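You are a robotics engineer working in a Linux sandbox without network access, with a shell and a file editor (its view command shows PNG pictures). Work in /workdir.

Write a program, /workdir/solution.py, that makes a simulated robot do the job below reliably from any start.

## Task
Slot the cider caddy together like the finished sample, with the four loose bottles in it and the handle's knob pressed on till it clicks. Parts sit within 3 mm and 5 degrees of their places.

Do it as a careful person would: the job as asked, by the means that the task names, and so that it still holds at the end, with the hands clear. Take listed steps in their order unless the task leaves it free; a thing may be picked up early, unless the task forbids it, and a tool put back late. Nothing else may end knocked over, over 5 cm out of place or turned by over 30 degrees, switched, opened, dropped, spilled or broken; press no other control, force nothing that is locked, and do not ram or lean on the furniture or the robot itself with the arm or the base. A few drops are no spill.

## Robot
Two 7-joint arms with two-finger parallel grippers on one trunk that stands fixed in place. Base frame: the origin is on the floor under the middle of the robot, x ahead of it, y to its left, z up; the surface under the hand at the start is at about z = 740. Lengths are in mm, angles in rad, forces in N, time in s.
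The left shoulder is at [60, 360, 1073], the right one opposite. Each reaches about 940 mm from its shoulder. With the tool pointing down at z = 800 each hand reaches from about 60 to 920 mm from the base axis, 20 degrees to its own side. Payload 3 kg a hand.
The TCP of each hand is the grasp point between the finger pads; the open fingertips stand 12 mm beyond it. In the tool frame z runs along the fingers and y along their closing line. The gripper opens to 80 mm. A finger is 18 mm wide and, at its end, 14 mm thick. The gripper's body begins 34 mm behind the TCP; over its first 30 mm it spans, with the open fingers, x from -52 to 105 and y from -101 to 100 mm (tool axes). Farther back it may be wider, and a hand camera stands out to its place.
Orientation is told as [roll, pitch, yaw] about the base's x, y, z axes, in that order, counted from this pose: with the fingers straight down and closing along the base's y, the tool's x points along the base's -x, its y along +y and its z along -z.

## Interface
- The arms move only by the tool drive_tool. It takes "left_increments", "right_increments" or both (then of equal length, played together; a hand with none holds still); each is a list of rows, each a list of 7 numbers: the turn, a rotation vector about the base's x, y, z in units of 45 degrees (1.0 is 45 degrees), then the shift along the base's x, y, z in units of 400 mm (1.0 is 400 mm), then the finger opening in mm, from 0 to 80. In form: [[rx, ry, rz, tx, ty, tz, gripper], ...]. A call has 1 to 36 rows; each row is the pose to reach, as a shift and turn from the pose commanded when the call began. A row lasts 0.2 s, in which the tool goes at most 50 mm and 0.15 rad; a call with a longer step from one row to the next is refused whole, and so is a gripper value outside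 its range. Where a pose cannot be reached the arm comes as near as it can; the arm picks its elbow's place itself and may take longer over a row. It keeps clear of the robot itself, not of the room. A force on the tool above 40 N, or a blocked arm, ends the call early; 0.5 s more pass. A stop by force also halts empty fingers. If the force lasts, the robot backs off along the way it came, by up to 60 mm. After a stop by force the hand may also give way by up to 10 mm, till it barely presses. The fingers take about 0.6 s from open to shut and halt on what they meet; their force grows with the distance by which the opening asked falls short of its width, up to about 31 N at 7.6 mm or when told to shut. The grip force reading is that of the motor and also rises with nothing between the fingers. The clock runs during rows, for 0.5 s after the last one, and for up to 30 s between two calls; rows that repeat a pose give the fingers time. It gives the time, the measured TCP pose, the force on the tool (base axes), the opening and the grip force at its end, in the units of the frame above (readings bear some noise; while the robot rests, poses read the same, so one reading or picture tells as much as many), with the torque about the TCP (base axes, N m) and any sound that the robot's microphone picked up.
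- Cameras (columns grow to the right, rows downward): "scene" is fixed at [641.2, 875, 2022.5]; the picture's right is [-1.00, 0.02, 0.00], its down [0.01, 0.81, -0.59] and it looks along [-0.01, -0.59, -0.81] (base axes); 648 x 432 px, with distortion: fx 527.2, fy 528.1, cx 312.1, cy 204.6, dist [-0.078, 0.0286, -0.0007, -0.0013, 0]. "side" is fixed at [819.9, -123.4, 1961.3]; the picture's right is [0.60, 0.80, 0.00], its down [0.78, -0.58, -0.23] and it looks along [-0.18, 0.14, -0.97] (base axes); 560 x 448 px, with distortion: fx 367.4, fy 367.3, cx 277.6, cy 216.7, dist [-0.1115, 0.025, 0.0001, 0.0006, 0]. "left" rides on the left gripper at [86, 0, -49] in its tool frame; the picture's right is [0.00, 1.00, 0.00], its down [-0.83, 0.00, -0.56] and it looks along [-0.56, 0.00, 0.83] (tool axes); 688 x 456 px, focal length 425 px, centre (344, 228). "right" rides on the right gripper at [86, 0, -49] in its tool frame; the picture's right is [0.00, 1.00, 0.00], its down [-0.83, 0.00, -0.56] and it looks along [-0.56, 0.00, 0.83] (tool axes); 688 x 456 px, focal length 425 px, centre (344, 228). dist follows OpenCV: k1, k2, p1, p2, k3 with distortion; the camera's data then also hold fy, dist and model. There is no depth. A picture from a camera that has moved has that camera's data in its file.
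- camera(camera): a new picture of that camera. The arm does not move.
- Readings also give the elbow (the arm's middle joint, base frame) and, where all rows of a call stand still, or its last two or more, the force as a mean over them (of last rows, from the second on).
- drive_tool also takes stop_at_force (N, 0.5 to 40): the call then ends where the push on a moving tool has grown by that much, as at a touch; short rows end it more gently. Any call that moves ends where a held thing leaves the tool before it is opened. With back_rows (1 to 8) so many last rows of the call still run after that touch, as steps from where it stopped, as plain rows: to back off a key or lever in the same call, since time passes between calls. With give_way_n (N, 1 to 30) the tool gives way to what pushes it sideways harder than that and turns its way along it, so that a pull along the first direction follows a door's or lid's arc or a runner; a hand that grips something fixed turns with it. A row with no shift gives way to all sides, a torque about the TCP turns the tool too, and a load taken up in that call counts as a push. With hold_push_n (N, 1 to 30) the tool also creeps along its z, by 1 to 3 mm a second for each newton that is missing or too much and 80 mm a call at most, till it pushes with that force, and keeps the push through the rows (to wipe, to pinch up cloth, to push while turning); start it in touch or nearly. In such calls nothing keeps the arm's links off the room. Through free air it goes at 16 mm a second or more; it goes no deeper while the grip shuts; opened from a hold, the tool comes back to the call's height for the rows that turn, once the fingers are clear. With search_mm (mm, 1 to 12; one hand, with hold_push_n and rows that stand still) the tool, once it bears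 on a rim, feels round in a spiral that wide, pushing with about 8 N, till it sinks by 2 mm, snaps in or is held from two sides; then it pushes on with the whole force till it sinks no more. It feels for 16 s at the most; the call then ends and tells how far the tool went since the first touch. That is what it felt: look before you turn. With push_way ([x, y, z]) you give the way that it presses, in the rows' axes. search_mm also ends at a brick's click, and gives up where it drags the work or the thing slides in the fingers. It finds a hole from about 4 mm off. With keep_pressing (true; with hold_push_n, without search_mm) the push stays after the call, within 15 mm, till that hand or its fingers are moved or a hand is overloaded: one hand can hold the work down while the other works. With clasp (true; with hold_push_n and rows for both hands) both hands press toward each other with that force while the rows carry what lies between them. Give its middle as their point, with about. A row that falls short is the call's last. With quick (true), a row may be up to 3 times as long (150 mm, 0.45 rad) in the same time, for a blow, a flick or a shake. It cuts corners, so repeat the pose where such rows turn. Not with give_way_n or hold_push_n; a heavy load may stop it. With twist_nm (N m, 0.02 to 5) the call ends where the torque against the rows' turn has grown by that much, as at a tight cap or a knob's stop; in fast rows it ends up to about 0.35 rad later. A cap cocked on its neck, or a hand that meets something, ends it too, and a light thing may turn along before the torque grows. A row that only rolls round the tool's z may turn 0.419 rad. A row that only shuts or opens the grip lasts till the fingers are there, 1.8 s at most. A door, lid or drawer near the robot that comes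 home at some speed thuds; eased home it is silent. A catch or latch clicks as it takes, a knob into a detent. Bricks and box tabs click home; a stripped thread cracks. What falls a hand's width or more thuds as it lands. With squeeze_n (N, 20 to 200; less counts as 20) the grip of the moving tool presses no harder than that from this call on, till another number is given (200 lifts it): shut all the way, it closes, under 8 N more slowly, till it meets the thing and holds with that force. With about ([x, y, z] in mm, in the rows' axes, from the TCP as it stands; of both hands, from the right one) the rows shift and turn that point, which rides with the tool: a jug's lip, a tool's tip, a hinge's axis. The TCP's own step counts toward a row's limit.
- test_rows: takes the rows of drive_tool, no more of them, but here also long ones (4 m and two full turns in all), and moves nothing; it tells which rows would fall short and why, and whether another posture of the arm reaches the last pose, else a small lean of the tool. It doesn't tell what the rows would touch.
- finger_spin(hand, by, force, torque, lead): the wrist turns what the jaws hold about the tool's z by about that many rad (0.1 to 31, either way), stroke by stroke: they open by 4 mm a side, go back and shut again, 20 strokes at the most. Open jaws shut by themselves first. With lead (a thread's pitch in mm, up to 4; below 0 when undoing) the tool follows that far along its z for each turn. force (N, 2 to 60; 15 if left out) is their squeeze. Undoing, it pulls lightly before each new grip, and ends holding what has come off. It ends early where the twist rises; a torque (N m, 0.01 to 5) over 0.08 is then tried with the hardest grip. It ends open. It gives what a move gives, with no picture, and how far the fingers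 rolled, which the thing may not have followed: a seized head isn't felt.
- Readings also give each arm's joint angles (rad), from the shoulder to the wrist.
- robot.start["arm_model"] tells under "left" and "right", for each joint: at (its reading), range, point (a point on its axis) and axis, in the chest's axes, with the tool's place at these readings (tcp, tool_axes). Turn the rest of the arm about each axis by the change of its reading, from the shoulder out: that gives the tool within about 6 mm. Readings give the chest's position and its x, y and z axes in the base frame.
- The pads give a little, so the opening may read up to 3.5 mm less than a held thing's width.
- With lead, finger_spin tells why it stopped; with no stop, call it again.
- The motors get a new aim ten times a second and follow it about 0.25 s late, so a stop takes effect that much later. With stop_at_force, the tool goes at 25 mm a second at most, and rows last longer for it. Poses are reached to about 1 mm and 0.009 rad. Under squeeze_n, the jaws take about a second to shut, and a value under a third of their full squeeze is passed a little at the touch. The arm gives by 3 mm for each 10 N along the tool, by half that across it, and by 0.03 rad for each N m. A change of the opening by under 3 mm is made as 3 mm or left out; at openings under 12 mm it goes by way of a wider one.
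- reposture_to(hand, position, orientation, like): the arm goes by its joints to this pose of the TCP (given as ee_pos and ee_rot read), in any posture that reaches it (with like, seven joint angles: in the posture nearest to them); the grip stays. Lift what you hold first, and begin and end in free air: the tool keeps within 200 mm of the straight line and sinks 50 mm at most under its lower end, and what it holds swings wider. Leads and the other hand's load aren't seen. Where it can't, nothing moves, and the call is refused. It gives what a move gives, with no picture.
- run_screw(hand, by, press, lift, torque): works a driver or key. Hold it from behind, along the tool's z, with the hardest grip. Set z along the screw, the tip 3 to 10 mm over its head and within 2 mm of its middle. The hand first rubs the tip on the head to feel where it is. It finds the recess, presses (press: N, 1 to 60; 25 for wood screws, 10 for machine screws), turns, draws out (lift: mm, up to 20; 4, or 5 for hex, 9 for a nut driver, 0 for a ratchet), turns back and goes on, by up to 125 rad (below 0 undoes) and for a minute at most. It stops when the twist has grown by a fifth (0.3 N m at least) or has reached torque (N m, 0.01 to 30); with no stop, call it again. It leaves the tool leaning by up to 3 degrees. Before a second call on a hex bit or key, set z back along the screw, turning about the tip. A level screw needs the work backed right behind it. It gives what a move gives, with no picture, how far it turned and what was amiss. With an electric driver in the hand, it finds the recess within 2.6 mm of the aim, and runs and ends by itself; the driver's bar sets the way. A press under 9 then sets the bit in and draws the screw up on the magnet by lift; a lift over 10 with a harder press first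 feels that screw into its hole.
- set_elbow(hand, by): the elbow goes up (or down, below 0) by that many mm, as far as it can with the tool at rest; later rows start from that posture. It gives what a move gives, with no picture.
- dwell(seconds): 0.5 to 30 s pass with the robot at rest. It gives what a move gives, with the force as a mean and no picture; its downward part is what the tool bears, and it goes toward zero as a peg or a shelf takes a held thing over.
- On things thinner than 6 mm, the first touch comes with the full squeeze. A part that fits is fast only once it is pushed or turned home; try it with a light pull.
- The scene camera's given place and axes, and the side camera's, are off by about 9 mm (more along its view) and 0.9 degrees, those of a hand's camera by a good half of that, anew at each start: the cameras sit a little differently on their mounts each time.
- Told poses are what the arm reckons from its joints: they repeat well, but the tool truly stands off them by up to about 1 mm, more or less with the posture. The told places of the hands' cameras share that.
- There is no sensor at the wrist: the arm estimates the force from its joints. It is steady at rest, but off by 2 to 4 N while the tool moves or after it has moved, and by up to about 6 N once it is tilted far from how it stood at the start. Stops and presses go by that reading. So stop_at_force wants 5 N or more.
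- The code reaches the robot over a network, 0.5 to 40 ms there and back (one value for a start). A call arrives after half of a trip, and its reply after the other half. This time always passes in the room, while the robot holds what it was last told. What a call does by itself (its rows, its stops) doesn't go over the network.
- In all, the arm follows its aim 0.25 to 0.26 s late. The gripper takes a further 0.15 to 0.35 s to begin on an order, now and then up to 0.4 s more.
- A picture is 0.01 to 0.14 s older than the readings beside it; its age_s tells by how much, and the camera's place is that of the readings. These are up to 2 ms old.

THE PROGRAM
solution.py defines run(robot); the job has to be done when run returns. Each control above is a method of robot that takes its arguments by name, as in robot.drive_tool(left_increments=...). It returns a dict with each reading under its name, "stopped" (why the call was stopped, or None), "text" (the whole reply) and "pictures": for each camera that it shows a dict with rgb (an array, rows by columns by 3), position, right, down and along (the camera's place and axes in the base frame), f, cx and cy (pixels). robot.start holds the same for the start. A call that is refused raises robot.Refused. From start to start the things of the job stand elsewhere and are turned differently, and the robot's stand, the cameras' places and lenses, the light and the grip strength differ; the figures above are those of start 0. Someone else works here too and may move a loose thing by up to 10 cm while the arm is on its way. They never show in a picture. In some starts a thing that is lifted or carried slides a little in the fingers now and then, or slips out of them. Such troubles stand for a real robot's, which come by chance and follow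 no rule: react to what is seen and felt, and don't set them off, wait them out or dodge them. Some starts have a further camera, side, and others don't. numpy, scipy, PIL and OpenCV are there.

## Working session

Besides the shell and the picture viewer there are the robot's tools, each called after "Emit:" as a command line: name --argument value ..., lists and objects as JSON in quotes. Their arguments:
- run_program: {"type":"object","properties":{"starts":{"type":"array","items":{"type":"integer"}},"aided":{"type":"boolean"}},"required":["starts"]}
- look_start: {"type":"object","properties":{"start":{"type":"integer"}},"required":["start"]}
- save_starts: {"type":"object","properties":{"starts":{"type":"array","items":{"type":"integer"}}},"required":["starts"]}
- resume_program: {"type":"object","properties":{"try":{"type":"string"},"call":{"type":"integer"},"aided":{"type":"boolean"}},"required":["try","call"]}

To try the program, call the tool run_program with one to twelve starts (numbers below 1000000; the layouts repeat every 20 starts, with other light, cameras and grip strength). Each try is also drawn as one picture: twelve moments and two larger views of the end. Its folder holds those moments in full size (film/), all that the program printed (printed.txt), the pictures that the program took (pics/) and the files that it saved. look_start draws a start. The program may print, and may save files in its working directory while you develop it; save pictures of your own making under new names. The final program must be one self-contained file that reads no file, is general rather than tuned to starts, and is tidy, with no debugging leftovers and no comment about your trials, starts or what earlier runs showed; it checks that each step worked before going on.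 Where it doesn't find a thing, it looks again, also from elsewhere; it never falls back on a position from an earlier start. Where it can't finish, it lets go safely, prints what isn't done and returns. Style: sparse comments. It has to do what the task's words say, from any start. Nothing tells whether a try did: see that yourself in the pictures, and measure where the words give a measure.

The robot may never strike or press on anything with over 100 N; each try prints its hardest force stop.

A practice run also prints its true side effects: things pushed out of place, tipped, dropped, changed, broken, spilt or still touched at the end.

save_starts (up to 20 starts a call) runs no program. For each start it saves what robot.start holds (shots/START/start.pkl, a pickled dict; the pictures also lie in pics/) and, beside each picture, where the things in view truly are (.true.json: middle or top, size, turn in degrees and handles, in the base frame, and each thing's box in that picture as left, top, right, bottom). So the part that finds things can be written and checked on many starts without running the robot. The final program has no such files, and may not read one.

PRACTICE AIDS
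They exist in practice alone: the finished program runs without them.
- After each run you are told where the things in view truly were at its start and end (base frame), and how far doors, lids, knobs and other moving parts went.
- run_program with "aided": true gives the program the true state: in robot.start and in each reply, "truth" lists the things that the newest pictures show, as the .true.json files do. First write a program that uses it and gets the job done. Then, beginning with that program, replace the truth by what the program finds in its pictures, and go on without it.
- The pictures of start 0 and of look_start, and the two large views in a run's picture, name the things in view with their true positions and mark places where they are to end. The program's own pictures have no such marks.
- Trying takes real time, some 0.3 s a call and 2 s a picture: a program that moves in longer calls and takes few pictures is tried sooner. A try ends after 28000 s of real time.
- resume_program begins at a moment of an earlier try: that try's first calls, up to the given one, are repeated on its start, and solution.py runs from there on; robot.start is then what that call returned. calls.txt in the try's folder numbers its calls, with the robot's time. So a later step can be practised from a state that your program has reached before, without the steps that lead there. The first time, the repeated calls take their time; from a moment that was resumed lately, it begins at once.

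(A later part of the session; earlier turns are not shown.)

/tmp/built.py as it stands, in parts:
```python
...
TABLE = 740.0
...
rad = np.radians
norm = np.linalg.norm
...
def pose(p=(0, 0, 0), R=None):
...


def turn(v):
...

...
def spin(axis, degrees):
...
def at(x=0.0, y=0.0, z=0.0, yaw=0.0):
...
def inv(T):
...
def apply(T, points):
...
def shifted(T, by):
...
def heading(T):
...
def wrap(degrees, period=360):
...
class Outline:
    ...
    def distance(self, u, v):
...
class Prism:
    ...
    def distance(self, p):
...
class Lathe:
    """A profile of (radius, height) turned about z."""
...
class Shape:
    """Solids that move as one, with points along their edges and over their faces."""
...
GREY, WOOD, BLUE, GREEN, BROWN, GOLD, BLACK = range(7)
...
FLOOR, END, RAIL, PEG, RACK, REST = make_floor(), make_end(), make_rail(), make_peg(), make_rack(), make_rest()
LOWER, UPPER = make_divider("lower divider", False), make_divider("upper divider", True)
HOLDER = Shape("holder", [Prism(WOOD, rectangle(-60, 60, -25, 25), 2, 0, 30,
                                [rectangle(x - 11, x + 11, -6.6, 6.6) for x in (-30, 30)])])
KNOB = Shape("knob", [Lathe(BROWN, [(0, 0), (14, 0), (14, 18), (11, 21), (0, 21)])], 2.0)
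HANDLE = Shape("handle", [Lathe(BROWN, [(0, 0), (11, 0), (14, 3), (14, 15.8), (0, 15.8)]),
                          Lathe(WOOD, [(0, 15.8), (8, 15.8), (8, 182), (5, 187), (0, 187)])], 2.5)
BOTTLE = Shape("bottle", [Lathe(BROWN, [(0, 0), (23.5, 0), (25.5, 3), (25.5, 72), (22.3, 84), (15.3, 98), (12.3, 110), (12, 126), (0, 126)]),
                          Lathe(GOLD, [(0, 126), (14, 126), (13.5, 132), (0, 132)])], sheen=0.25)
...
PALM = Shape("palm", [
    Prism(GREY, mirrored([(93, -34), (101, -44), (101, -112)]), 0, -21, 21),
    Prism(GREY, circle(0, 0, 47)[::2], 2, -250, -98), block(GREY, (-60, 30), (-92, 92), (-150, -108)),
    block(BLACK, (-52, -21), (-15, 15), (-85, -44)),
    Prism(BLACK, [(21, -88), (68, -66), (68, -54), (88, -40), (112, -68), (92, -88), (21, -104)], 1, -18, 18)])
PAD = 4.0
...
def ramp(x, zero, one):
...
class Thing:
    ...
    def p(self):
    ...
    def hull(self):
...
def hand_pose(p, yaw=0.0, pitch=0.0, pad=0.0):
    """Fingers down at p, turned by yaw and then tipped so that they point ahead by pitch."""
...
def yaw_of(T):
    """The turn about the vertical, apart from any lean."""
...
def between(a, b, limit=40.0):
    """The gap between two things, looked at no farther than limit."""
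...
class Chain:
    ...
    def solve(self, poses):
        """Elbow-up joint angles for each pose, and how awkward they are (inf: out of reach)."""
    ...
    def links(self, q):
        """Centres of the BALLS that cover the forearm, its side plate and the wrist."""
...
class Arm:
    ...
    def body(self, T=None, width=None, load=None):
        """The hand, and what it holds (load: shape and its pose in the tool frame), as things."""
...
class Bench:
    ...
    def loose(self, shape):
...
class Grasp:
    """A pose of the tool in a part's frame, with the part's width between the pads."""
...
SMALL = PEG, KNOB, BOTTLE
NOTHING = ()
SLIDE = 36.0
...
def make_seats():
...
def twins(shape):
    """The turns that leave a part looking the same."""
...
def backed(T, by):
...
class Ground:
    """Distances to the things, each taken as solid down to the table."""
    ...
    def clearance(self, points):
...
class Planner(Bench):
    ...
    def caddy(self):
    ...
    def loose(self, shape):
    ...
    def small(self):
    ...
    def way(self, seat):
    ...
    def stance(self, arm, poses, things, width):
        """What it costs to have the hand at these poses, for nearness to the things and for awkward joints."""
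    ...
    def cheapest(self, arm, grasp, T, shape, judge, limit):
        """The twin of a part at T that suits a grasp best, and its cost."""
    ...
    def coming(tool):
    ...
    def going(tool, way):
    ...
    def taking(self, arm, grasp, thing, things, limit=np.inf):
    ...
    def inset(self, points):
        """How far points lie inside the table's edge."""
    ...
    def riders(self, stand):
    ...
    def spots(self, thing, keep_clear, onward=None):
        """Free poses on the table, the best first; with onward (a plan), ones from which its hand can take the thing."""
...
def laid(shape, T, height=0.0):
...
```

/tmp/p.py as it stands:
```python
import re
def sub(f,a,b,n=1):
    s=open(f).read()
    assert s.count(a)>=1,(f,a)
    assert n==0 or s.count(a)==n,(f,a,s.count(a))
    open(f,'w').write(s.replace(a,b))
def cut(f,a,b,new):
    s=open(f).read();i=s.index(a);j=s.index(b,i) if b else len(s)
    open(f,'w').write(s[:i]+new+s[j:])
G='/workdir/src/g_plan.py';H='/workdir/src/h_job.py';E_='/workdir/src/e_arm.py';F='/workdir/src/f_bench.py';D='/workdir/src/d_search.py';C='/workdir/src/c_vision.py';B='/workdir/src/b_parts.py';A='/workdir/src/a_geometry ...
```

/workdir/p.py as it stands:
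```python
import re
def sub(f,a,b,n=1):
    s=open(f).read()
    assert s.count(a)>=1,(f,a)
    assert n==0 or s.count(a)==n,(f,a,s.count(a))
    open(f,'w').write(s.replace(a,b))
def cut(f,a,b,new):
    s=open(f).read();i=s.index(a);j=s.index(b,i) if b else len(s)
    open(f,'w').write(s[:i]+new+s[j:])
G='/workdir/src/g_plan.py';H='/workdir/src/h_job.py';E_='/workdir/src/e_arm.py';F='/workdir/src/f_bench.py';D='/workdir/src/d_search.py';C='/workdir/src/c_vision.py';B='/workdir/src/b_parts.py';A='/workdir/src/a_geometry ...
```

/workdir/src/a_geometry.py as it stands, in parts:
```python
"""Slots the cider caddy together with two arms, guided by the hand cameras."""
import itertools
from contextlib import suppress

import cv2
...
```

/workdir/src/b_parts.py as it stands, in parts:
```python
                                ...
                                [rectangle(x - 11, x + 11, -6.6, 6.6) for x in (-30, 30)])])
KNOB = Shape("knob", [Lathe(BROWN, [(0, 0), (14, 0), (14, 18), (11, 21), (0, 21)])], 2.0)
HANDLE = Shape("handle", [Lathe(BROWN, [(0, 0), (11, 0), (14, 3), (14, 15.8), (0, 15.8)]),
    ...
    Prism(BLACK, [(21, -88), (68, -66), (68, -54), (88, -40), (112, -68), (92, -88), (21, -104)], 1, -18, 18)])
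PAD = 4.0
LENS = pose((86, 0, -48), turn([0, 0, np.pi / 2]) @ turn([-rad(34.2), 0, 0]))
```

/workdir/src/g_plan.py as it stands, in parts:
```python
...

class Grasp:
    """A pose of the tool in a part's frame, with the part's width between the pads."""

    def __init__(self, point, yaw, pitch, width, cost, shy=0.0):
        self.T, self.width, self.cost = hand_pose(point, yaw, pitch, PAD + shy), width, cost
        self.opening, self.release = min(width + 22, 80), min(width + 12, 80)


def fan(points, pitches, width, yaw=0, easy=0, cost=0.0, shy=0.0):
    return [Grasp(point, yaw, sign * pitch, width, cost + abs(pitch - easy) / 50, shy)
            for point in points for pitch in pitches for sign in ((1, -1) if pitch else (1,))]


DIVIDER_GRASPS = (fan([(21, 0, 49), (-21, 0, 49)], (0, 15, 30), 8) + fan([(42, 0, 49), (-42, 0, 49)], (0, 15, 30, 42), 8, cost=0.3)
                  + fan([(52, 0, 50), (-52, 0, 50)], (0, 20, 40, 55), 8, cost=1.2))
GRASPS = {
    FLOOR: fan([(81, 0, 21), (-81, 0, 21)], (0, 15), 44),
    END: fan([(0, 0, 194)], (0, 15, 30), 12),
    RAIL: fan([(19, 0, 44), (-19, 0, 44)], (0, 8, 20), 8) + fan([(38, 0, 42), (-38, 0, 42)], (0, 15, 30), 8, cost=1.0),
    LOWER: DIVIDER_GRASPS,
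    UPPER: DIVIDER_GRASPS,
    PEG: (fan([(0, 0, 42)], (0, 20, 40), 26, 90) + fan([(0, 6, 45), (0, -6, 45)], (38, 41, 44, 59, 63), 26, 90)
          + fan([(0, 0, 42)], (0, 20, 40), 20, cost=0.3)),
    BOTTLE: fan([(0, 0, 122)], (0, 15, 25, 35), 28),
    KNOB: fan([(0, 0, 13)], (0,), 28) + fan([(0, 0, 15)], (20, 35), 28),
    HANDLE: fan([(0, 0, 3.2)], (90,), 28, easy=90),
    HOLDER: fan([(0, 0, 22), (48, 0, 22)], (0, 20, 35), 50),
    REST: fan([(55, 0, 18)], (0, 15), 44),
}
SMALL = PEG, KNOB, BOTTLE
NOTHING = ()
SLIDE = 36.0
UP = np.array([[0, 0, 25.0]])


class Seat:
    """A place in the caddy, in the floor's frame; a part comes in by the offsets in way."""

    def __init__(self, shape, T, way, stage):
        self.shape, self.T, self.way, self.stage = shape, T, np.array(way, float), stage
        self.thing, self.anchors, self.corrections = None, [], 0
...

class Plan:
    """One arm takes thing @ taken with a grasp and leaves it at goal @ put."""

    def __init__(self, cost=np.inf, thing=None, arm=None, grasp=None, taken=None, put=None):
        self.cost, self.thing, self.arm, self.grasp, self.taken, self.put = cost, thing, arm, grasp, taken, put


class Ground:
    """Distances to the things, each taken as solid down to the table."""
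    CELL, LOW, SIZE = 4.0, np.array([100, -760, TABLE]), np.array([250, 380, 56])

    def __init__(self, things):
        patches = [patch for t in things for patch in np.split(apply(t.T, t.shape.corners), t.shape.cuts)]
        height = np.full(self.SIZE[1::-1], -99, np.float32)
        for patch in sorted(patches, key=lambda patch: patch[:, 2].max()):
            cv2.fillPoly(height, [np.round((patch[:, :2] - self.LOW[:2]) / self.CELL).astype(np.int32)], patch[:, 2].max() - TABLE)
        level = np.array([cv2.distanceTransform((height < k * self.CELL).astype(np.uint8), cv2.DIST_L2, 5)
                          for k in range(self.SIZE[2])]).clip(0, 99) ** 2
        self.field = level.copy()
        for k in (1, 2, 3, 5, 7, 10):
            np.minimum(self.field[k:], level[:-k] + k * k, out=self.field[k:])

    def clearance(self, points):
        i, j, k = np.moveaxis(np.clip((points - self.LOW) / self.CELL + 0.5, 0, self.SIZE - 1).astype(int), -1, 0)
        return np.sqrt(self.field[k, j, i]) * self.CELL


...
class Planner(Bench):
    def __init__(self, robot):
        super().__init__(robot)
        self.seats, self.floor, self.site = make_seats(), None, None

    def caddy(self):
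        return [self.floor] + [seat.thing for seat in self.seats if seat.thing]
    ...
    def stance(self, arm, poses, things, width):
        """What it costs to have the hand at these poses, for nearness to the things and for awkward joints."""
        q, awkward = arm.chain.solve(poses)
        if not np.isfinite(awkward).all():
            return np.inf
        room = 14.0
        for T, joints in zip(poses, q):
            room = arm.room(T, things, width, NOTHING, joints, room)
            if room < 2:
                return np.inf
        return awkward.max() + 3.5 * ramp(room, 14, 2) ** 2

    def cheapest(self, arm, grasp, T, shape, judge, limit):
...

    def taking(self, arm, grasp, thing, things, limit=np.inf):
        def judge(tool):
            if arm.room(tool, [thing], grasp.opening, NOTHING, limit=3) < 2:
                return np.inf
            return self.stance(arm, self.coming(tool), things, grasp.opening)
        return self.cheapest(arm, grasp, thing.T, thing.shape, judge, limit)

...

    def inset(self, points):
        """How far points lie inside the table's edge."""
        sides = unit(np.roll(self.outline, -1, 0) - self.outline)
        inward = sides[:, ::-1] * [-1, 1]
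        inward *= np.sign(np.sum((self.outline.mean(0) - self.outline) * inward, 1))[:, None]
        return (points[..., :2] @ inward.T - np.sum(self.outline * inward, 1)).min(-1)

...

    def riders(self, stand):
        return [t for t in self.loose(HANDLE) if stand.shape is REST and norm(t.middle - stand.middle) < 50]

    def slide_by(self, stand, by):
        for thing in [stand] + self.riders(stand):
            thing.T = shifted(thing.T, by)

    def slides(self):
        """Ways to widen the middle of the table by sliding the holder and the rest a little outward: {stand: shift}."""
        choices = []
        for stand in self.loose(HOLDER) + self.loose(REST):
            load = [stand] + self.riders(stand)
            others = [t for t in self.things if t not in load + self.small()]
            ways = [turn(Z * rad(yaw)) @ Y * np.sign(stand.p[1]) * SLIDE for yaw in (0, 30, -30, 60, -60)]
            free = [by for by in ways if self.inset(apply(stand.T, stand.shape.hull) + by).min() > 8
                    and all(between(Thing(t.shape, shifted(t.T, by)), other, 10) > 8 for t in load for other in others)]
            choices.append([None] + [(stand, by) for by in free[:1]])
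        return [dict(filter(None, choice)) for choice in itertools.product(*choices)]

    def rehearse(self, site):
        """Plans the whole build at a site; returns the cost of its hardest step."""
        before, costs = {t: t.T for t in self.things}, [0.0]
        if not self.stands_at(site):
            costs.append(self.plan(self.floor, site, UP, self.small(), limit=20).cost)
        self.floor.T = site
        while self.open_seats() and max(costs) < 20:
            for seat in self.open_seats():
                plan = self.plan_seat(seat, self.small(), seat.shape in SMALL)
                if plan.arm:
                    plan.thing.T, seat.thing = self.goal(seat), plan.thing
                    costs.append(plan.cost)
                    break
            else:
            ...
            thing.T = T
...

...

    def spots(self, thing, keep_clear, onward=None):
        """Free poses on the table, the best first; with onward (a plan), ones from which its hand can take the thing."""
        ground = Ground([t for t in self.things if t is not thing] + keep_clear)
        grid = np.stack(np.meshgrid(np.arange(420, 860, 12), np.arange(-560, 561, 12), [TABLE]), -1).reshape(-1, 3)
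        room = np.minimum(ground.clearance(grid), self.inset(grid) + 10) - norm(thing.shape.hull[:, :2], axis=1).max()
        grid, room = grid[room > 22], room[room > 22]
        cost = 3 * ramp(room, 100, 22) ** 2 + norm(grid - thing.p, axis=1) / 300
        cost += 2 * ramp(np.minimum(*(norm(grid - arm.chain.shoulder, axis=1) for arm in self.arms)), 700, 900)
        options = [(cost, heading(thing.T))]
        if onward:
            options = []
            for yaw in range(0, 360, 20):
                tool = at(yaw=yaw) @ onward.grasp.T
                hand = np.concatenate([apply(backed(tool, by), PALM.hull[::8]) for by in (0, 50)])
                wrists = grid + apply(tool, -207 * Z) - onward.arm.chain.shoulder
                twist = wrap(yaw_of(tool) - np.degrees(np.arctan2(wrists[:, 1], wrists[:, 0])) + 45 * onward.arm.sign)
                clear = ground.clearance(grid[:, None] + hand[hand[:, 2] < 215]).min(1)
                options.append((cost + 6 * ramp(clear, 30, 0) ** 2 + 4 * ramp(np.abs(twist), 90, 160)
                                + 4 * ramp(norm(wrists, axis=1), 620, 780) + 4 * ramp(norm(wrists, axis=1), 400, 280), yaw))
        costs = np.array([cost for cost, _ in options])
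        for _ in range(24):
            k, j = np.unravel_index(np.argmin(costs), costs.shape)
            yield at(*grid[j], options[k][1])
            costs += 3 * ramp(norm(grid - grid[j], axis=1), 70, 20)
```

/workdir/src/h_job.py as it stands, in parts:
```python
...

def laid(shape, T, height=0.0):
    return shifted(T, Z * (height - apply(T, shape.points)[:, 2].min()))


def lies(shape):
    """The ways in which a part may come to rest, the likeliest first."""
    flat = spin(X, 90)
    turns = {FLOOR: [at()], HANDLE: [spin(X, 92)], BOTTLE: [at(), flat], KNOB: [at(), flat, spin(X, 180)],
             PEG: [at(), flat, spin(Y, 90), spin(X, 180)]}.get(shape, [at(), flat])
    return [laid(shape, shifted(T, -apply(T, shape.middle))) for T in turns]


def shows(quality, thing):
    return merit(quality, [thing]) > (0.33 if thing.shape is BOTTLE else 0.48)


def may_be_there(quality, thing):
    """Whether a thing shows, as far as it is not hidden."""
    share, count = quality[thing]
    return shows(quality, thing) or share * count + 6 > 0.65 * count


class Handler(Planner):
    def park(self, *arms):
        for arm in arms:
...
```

```bash
cd /workdir && cp -r src src_019
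cat > q.py <<'E'
from p import *
sub(A,'import itertools\n','import itertools\nfrom collections import Counter\n')
sub(B,'KNOB = Shape("knob", [Lathe(BROWN, [(0, 0), (14, 0), (14, 18), (11, 21), (0, 21)])], 2.0)',
      'KNOB = Shape("knob", [Lathe(BROWN, [(0, 16), (8.2, 16), (8.2, 0), (14, 0), (14, 18), (11, 21), (0, 21)])], 2.0)')
sub(B,'PAD = 4.0\n','BALL = Shape("ball", [Lathe(GREY, [(0, -62), (44, -44), (62, 0), (44, 44), (0, 62)])], 20)\nPAD = 4.0\n')
cut(G,'class Grasp:','SMALL = PEG','''class Grasp:
    """A pose of the tool in a part's frame, with the part's width between the pads."""

    def __init__(self, T, width, cost=0.0):
        self.T, self.width, self.cost = T, width, cost
        self.opening, self.release = min(width + 22, 80), min(width + 12, 80)


def fan(points, pitches, width, yaw=0, easy=0, cost=0.0):
    return [Grasp(hand_pose(point, yaw, sign * pitch, PAD), width, cost + abs(pitch - easy) / 50)
            for point in points for pitch in pitches for sign in ((1, -1) if pitch % 180 else (1,))]


def shy(lean, height):
    """How far a leaning hand stays short of a point at this height, for its fingertips to clear the table."""
    return max(0, 8 + (9.5 * abs(np.sin(rad(lean))) + 2.4 - height) / np.cos(rad(lean)))


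def lying(points, leans, width, height, yaw=0, roll=0):
    """Grasps of a part that lies on its side, closing along its y (yaw 0), its x (yaw 90) or its z (roll 90)."""
    return [Grasp(at(*point, yaw) @ spin(X, roll) @ hand_pose((0, 0, 0), side, lean + 90 - roll, PAD + shy(lean, height)) @ at(yaw=flip),
                  width, abs(lean) / 50) for point in points for lean in leans for side in (0,) for flip in (0, 180)]


def pinches(board):
    """Grasps by the faces, all round a board's rim."""
    rim = np.flatnonzero(board.n2[:, 1] > 0.9)[5::10]
    return [Grasp(hand_pose((point - 9 * n) * [1, 0, 1], 0, np.degrees(np.arctan2(-n[0], n[2])) + lean, PAD), 2 * board.high[1], 1 + abs(lean) / 50)
            for point, n in zip(board.points[rim], board.n1[rim]) for lean in (0, 40, -40)]


DIVIDER_GRASPS = (fan([(21, 0, 49), (-21, 0, 49)], (0, 15, 30), 8) + fan([(42, 0, 49), (-42, 0, 49)], (0, 15, 30, 42), 8, cost=0.3)
                  + fan([(52, 0, 50), (-52, 0, 50)], (0, 20, 40, 55), 8, cost=1.2))
GRASPS = {
    FLOOR: fan([(81, 0, 21), (-81, 0, 21)], (0, 15), 44),
    END: fan([(0, 0, 194)], (0, 15, 30), 12),
    RAIL: fan([(19, 0, 44), (-19, 0, 44)], (0, 8, 20), 8) + fan([(38, 0, 42), (-38, 0, 42)], (0, 15, 30), 8, cost=1.0),
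    LOWER: DIVIDER_GRASPS,
    UPPER: DIVIDER_GRASPS,
    PEG: (fan([(0, 0, 42)], (0, 20, 40), 26, 90) + fan([(0, 6, 45), (0, -6, 45)], (38, 41, 44, 59, 63), 26, 90)
          + fan([(0, 0, 42)], (0, 20, 40), 20, cost=0.3)),
    BOTTLE: fan([(0, 0, 122)], (0, 15, 25, 35), 28),
    KNOB: fan([(0, 0, 13)], (0,), 28) + fan([(0, 0, 15)], (20, 35), 28) + fan([(1, 0, 15.5), (-1, 0, 15.5)], (48,), 28, cost=1),
    HANDLE: fan([(0, 0, 3.2)], (90,), 28, easy=90),
    HOLDER: fan([(0, 0, 22), (48, 0, 22)], (0, 20, 35), 50),
    REST: fan([(55, 0, 18)], (0, 15), 44),
}
# Further grasps, only to get a fallen part up again.
LEANS = 0, 20, -20, 40, -40
ROUGH = {
    END: pinches(END) + lying([(0, 0, 173)], (0, -20, 20, -40), 69, 6, 90),
    RAIL: pinches(RAIL) + lying([(x, 0, 25) for x in (0, 25, -25, 50, -50)], (0, 15, -15), 50, 4, roll=90),
    **{d: pinches(d) + lying([(x, 0, 30) for x in (22, -22, 46, -46)], (0, 15, -15), 60, 4, roll=90) for d in (LOWER, UPPER)},
    PEG: (lying([(0, 0, 39)], LEANS, 26, 10, 90) + lying([(0, 0, 39), (0, 0, 14)], LEANS, 20, 13)
          + fan([(0, 0, 12)], (180, 160, 135), 20, easy=180)),
    BOTTLE: lying([(0, 0, 55)], (0, -25, 25), 51, 25) + lying([(0, 0, 122)], (0, -20, -40), 28, 25),
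    KNOB: lying([(0, 0, 11)], LEANS, 28, 14) + fan([(0, 0, 8)], (180, 160, 140), 28, easy=180),
    HANDLE: lying([(0, 0, 70), (0, 0, 110)], LEANS, 16, 9),
}
''')
sub(G,'''    return [Grasp(at(*point, yaw) @ spin(X, roll) @ hand_pose((0, 0, 0), side, lean + 90 - roll, PAD + shy(lean, height)) @ at(yaw=flip),
                  width, abs(lean) / 50) for point in points for lean in leans for side in (0,) for flip in (0, 180)]''',
'''    return [Grasp(at(*point, yaw) @ spin(X, roll) @ hand_pose((0, 0, 0), 0, lean + 90 - roll, PAD + shy(lean, height)) @ at(yaw=flip),
                  width, abs(lean) / 50) for point in points for lean in leans for flip in (0, 180)]''')
cut(G,'class Plan:','class Ground','''def laid(shape, T, height=0.0):
    return shifted(T, Z * (height - apply(T, shape.points)[:, 2].min()))


def lies(shape):
    """The ways in which a part may come to rest on the table, the proper one first."""
    flat = spin(X, 90)
    turns = {FLOOR: [at()], HANDLE: [spin(X, 92)], BOTTLE: [at(), flat], KNOB: [at(), flat, spin(X, 180)],
             PEG: [at(), flat, spin(Y, 90), spin(X, 180)]}.get(shape, [at(), flat])
    return [laid(shape, shifted(T, -apply(T, shape.middle))) for T in turns]


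class Plan:
    """An arm takes thing @ taken with a grasp and leaves it at goal @ put, coming in by the offsets in way.

    With a giver (a plan for the other arm) it takes the thing from that arm's hand, which waits at meeting.
    """

    def __init__(self, cost=np.inf, thing=None, arm=None, grasp=None, taken=None, put=None, goal=None, way=()):
        self.cost, self.thing, self.arm, self.grasp, self.taken, self.put = cost, thing, arm, grasp, taken, put
        self.goal, self.way, self.giver, self.meeting = goal, way, None, None


''')
cut(H,'def laid(','def shows','')
sub(G,'''        self.seats, self.floor, self.site = make_seats(), None, None
''','''        self.seats, self.floor, self.site = make_seats(), None, None
        self.known_takes, self.misses, self.regrasps = {}, Counter(), Counter()
''')
sub(G,'''        return awkward.max() + 3.5 * ramp(room, 14, 2) ** 2
''','''        return awkward.max() + 3.5 * ramp(room, 14, 2) ** 2 + 5 * ramp(-arm.sign * poses[0][1, 3], 130, 350)
''')
cut(G,'    def taking(','    def inset','''    def taking(self, arm, grasp, thing, things):
        def judge(tool):
            if arm.room(tool, [thing], grasp.opening, NOTHING, limit=3) < 1.5:
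                return np.inf
            return self.stance(arm, self.coming(tool), things, grasp.opening)

        key = arm, grasp, hash(b"".join(t.T.tobytes() for t in [thing] + things))
        if key not in self.known_takes:
            self.known_takes[key] = self.cheapest(arm, grasp, thing.T, thing.shape, judge, np.inf)
        return self.known_takes[key]

    def putting(self, arm, grasp, shape, goal, way, things, limit=np.inf):
        return self.cheapest(arm, grasp, goal, shape, lambda tool: self.stance(arm, self.going(tool, way), things, grasp.release), limit)

    def surcharge(self, thing, arm, grasp):
        return grasp.cost + abs(thing.p[1] - 150 * arm.sign) / 600 + 1.2 * self.misses[thing, arm] + 3 * self.misses[thing, arm, grasp]

    def blocked(self, shape, goal, way, things):
        path = [Thing(shape, shifted(goal, step * share)) for step in way for share in (0, 0.5, 1)]
        return any(between(part, t, 3) < 3 for t in things if t not in self.caddy() for part in path)

    def plan(self, thing, goal, way, ignored=(), in_hand=False, limit=9.0, arms=None, grasps=None):
        """The best way for one arm to take a thing and put it at the goal, coming in by the offsets in way."""
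        things = [t for t in self.things if t is not thing and t not in ignored]
        best = Plan(limit)
        if self.blocked(thing.shape, goal, way, things):
            return best
        for grasp, arm in itertools.product(sorted(grasps or GRASPS[thing.shape], key=lambda grasp: grasp.cost), arms or self.arms):
            cost = (grasp.cost if in_hand else self.surcharge(thing, arm, grasp)) + abs(goal[1, 3] - 150 * arm.sign) / 600
            if cost < best.cost:
                take_cost, taken = (0, at()) if in_hand else self.taking(arm, grasp, thing, things)
                if cost + take_cost < best.cost:
                    put_cost, put = self.putting(arm, grasp, thing.shape, goal, way, things, best.cost - cost - take_cost)
                    if put is not None:
                        best = Plan(cost + put_cost + take_cost, thing, arm, grasp, taken, put, goal, way)
        return best

    @staticmethod
    def all_grasps(shape):
        return GRASPS[shape] + ROUGH.get(shape, [])

    def takes(self, arm, thing, ignored=()):
        """Every way for an arm to take a thing as it lies, the best first."""
        things = [t for t in self.things if t is not thing and t not in ignored]
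        options = [(grasp, *self.taking(arm, grasp, thing, things)) for grasp in self.all_grasps(thing.shape)]
        return sorted((Plan(cost + self.surcharge(thing, arm, grasp), thing, arm, grasp, taken)
                       for grasp, cost, taken in options if taken is not None), key=lambda plan: plan.cost)

    def meeting(self, first, second, relative):
        """Where the giving hand waits for the taking one, which stands at relative to it; and the cost of that."""
        giver, taker, thing = first.arm, second.arm, first.thing
        hand = giver.body(at(), first.grasp.release, NOTHING)
        spare = min(between(a, b, 16) for by in (0, 30, -30) for a in hand
                    for b in taker.body(backed(relative, by) if by >= 0 else at(z=-by) @ relative, second.grasp.opening, NOTHING))
        if spare < 3:
            return np.inf, None
        turns = [hand_pose((0, 0, 0), yaw - 90 * giver.sign, lean) @ at(yaw=twist)
                 for yaw in (-60, -30, 0, 30, 60) for lean in (0, 25, 45, 65, 85) for twist in range(0, 360, 30)]
        turns = [T for T in turns if (T @ relative)[2, 2] < 0.1 and (T @ relative)[1, 2] * giver.sign > -0.2]
        if not turns:
            return np.inf, None

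        def awkwardness(tools):
            return giver.chain.solve(tools)[1] + taker.chain.solve([T @ relative for T in tools])[1]

        easiest = np.argsort(awkwardness([shifted(T, (560, 0, 930)) for T in turns]))[:6]
        tools = [shifted(turns[k], p) for k in easiest for p in itertools.product((480, 560, 640), (-220, -110, 0, 110, 220), (860, 920, 980, 1050))]
        costs = awkwardness(tools) + [(T[2, 3] - TABLE) / 150 + 2 * ramp(norm((T - self.floor.T)[:2, 3]), 220, 120) for T in tools]
        things = [t for t in self.things if t is not thing]
        for k in np.argsort(costs)[:np.isfinite(costs).sum()]:
            T, their = tools[k], tools[k] @ relative
            paths = {giver: [T, backed(T, 75)], taker: [their, backed(their, 75)]}
            if (giver.room(T, things, load=(thing.shape, inv(first.grasp.T))) > 25
                    and all(self.stance(arm, path, things, 80) < 4 for arm, path in paths.items())):
                return costs[k] + 3 * ramp(spare, 16, 3), T
        return np.inf, None

    def plan_handover(self, thing, goal, way, ignored=(), limit=26.0, arms=None):
        """The best way for one arm to take a thing as it lies and to pass it to the other, which puts it at the goal."""
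        things = [t for t in self.things if t is not thing and t not in ignored]
        best = Plan(limit)
        for arm in () if self.blocked(thing.shape, goal, way, things) else arms or self.arms:
            firsts = self.takes(arm.other, thing, ignored)[:8]
            puts = [(grasp, *self.putting(arm, grasp, thing.shape, goal, way, things)) for grasp in GRASPS[thing.shape] if firsts]
            seconds = [Plan(cost + grasp.cost, thing, arm, grasp, None, put, goal, way) for grasp, cost, put in puts if put is not None]
            pairs = sorted(itertools.product(firsts, seconds), key=lambda pair: pair[0].cost + pair[1].cost)
            for (first, second), twin in itertools.product(pairs[:60], twins(thing.shape)[::6 if thing.shape.round else 1]):
                if first.cost + second.cost + 3.5 < best.cost:
                    cost, meeting = self.meeting(first, second, inv(first.grasp.T) @ twin @ second.grasp.T)
                    if first.cost + second.cost + cost < best.cost:
                        best = Plan(first.cost + second.cost + cost, thing, arm, second.grasp, twin, second.put, goal, way)
                        best.giver, best.meeting = first, meeting
        return best

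    def arms_for(self, seat):
        """The handle and the knob each go in by the arm on their side, so that the other arm can back them up."""
        return {HANDLE: [self.left], KNOB: [self.right]}.get(seat.shape, self.arms)

    def plan_seat(self, seat, ignored=(), in_hand=False):
        """The best plan to fill a seat with one of the loose parts."""
        best, goal = Plan(), self.goal(seat)
        for thing in sorted(self.loose(seat.shape), key=lambda t: norm(t.p - goal[:3, 3]))[:1 if in_hand else None]:
            limit = min(best.cost, 9 + 3 * (seat.shape not in SMALL) + 2 * self.regrasps[thing])
            plan = self.plan(thing, goal, self.way(seat), ignored, in_hand, limit, self.arms_for(seat))
            best = plan if plan.arm else best
        return best

    def sweep(self, plan, in_hand=False):
        """The forearm, the hand and its load at the stations of a plan."""
        grasp = plan.grasp
        poses = [] if in_hand or plan.giver else self.coming(plan.thing.T @ plan.taken @ grasp.T)
        poses += [] if plan.goal is None else self.going(plan.goal @ plan.put @ grasp.T, plan.way)
        parts = [part for T in poses for part in plan.arm.body(T, grasp.opening, (plan.thing.shape, inv(grasp.T)))]
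        parts += [Thing(BALL, pose(p)) for q in plan.arm.chain.solve(poses)[0] for p in plan.arm.chain.links(q) if p[2] < TABLE + 210]
        return parts + (self.sweep(plan.giver) if plan.giver else [])

''')
cut(G,'    def riders(','    def rehearse','''    def riders(self, stand):
        """The parts that lie on the rest or stand in a rack, the tallest last."""
        shapes = {REST: [HANDLE], RACK: [LOWER, UPPER, RAIL, END]}.get(stand.shape, [])
        return [t for shape in shapes for t in self.loose(shape) if stand.distance(t.hull).min() < 3 and norm((t.middle - stand.middle)[:2]) < 70]

    def slide_by(self, stand, by):
        for thing in [stand] + self.riders(stand):
            thing.T = shifted(thing.T, by)

    def slides(self):
        """Ways to make room by sliding the holder, the rest or a rack whose divider is boxed in a little outward: {stand: shift}."""
        choices = []
        for stand in self.loose(HOLDER) + self.loose(REST) + self.loose(RACK):
            load = [stand] + self.riders(stand)
            others = [t for t in self.things if t not in load + self.small()]
            ways = [turn(Z * rad(yaw)) @ Y * np.sign(stand.p[1]) for yaw in (0, 30, -30, 60, -60)]
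            if stand.shape is RACK:
                divider = load[1]
                around = [t for t in others + load if t is not divider]
                boxed_in = all(self.taking(arm, grasp, divider, around)[0] > 8 for grasp in GRASPS[divider.shape] for arm in self.arms)
                ways = [stand.T[:3, 1]] * boxed_in
            free = [(stand, SLIDE * way) for way in ways if self.inset(stand.hull + SLIDE * way).min() > 8
                    and all(between(Thing(t.shape, shifted(t.T, SLIDE * way)), other, 10) > 8 for t in load for other in others)]
            choices.append(free[:1] + [None] * (stand.shape is not RACK or not free))
        return [dict(filter(None, choice)) for choice in itertools.product(*choices)]

''')
cut(G,'    def spots(',None,'''    def spots(self, thing, keep_clear, onward=None):
        """Free poses on the table, the best first; with onward (a plan), ones from which its hand can take the thing."""
        ground, lie = Ground([t for t in self.things if t is not thing] + keep_clear), lies(thing.shape)[0]
        grid = np.stack(np.meshgrid(np.arange(420, 860, 12), np.arange(-560, 561, 12), [TABLE]), -1).reshape(-1, 3)
        here = thing.middle * [1, 1, 0] + TABLE * Z
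        travel = norm(grid - here, axis=1) / 300 + 2 * ramp(np.minimum(*(norm(grid - arm.chain.shoulder, axis=1) for arm in self.arms)), 700, 900)
        yaws, costs = heading(thing.T) + np.arange(0, 360, 20), []
        for yaw in yaws:
            T = at(yaw=yaw) @ lie
            outline = grid[:, None] + apply(T, thing.shape.hull[::len(thing.shape.hull) // 24]) * [1, 1, 0]
            room = np.minimum(ground.clearance(outline), self.inset(outline) + 10).min(1)
            cost = travel + 3 * ramp(room, 100, 22) ** 2 + 99 * (room < 22) + abs(wrap(yaw - yaws[0])) / 400
            if onward:
                tool = T @ onward.grasp.T
                hand = np.concatenate([apply(backed(tool, by), PALM.hull[::8]) for by in (0, 50)])
                wrists = grid + apply(tool, -207 * Z) - onward.arm.chain.shoulder
                twist = wrap(yaw_of(tool) - np.degrees(np.arctan2(wrists[:, 1], wrists[:, 0])) + 45 * onward.arm.sign)
                cost += 6 * ramp(ground.clearance(grid[:, None] + hand[hand[:, 2] < 300]).min(1), 30, 0) ** 2
                cost += 4 * (ramp(np.abs(twist), 90, 160) + ramp(norm(wrists, axis=1), 620, 780) + ramp(norm(wrists, axis=1), 400, 280))
                cost += 5 * ramp(-onward.arm.sign * grid[:, 1], 130, 350)
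            costs.append(cost)
        costs = np.array(costs)
        for _ in range(30):
            k, j = np.unravel_index(np.argmin(costs), costs.shape)
            if costs[k, j] < 99:
                yield at(*grid[j], yaws[k]) @ lie
            costs += ramp(norm(grid - grid[j], axis=1), 70, 20) * (1 + 2 * ramp(np.abs(wrap(yaws - yaws[k])), 80, 20))[:, None]
''')
E
python3 q.py && python3 - <<'E'
from dev import *
for s,gs in ROUGH.items():
    print(s.name,len(gs))
for g in ROUGH[END][-8:]+ROUGH[LOWER][-6:]+ROUGH[BOTTLE]: print(apply(g.T,PAD*Z),g.T[:3,2],g.T[:3,1],g.T[:3,0],g.width)
E
```

```text
end 104
rail 87
lower divider 66
upper divider 66
peg 35
bottle 12
knob 15
handle 20
[ -0.   -4.4 173. ] [ 0.  1. -0.] [-1.  0.  0.] [-0. -0. -1.] 69
[ -0.   -4.4 173. ] [ 0.  1. -0.] [ 1. -0.  0.] [-0.  0.  1.] 69
[ -0.    -7.17 175.61] [ 0.    0.94 -0.34] [-1.  0.  0.] [-0.   -0.34 -0.94] 69
[ -0.    -7.17 175.61] [ 0.    0.94 -0.34] [ 1. -0.  0.] [-0.    0.34  0.94] 69
[ -0.    -7.17 170.39] [0.   0.94 0.34] [-1.  0.  0.] [ 0.    0.34 -0.94] 69
[ -0.    -7.17 170.39] [0.   0.94 0.34] [ 1. -0.  0.] [-0.   -0.34  0.94] 69
[ -0.    -8.63 180.25] [ 0.    0.77 -0.64] [-1.  0.  0.] [-0.   -0.64 -0.77] 69
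[ -0.    -8.63 180.25] [ 0.    0.77 -0.64] [1. 0. 0.] [-0.    0.64  0.77] 69
[-46.   -6.4  30. ] [ 0.  1. -0.] [0. 0. 1.] [-1.  0.  0.] 60
[-46.   -6.4  30. ] [ 0.  1. -0.] [ 0. -0. -1.] [1. 0. 0.] 60
[-48.3   -8.59  30.  ] [ 0.26  0.97 -0.  ] [0. 0. 1.] [-0.97  0.26 -0.  ] 60
[-48.3   -8.59  30.  ] [ 0.26  0.97 -0.  ] [ 0. -0. -1.] [ 0.97 -0.26  0.  ] 60
[-43.7   -8.59  30.  ] [-0.26  0.97 -0.  ] [0. 0. 1.] [-0.97 -0.26  0.  ] 60
[-43.7   -8.59  30.  ] [-0.26  0.97 -0.  ] [ 0. -0. -1.] [0.97 0.26 0.  ] 60
[ 0.  0. 55.] [ 1.  0. -0.] [0. 1. 0.] [-0.  0. -1.] 51
[ 0.  0. 55.] [ 1.  0. -0.] [ 0. -1.  0.] [0. 0. 1.] 51
[ 0.  0. 55.] [ 0.91  0.   -0.42] [0. 1. 0.] [-0.42  0.   -0.91] 51
[ 0.  0. 55.] [ 0.91  0.   -0.42] [ 0. -1.  0.] [0.42 0.   0.91] 51
[ 0.  0. 55.] [0.91 0.   0.42] [0. 1. 0.] [ 0.42  0.   -0.91] 51
[ 0.  0. 55.] [0.91 0.   0.42] [-0. -1.  0.] [-0.42  0.    0.91] 51
[  0.   0. 122.] [ 1.  0. -0.] [0. 1. 0.] [-0.  0. -1.] 28
[  0.   0. 122.] [ 1.  0. -0.] [ 0. -1.  0.] [0. 0. 1.] 28
[  0.   0. 122.] [ 0.94  0.   -0.34] [0. 1. 0.] [-0.34  0.   -0.94] 28
[  0.   0. 122.] [ 0.94  0.   -0.34] [ 0. -1.  0.] [0.34 0.   0.94] 28
[  0.   0. 122.] [ 0.77  0.   -0.64] [0. 1. 0.] [-0.64  0.   -0.77] 28
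[  0.   0. 122.] [ 0.77  0.   -0.64] [ 0. -1.  0.] [0.64 0.   0.77] 28
```

```bash
cd /workdir && wc -l src/*.py | tail -1 && grep -n "\.first(" src/*.py && grep -n "def inset" -A8 src/g_plan.py
```

```text
  2235 total
src/c_vision.py:132:            index = index[view.first(apply(thing.T, lifted), [thing] + others + view.hands) < 0]
src/f_bench.py:138:            seen = np.mean(eye.inside(eye.project(points), 10) & (eye.first(points, others + eye.hands, 3) < 0))
362:    def inset(self, points):
363-        """How far points lie inside the table's edge."""
364-        sides = unit(np.roll(self.outline, -1, 0) - self.outline)
365-        inward = sides[:, ::-1] * [-1, 1]
366-        inward *= np.sign(np.sum((self.outline.mean(0) - self.outline) * inward, 1))[:, None]
367-        return (points[..., :2] @ inward.T - np.sum(self.outline * inward, 1)).min(-1)
368-
369-    def crowd(self, site):
370-        """The small things that would be in the way of work at a site, or hard to get at beside it."""
```

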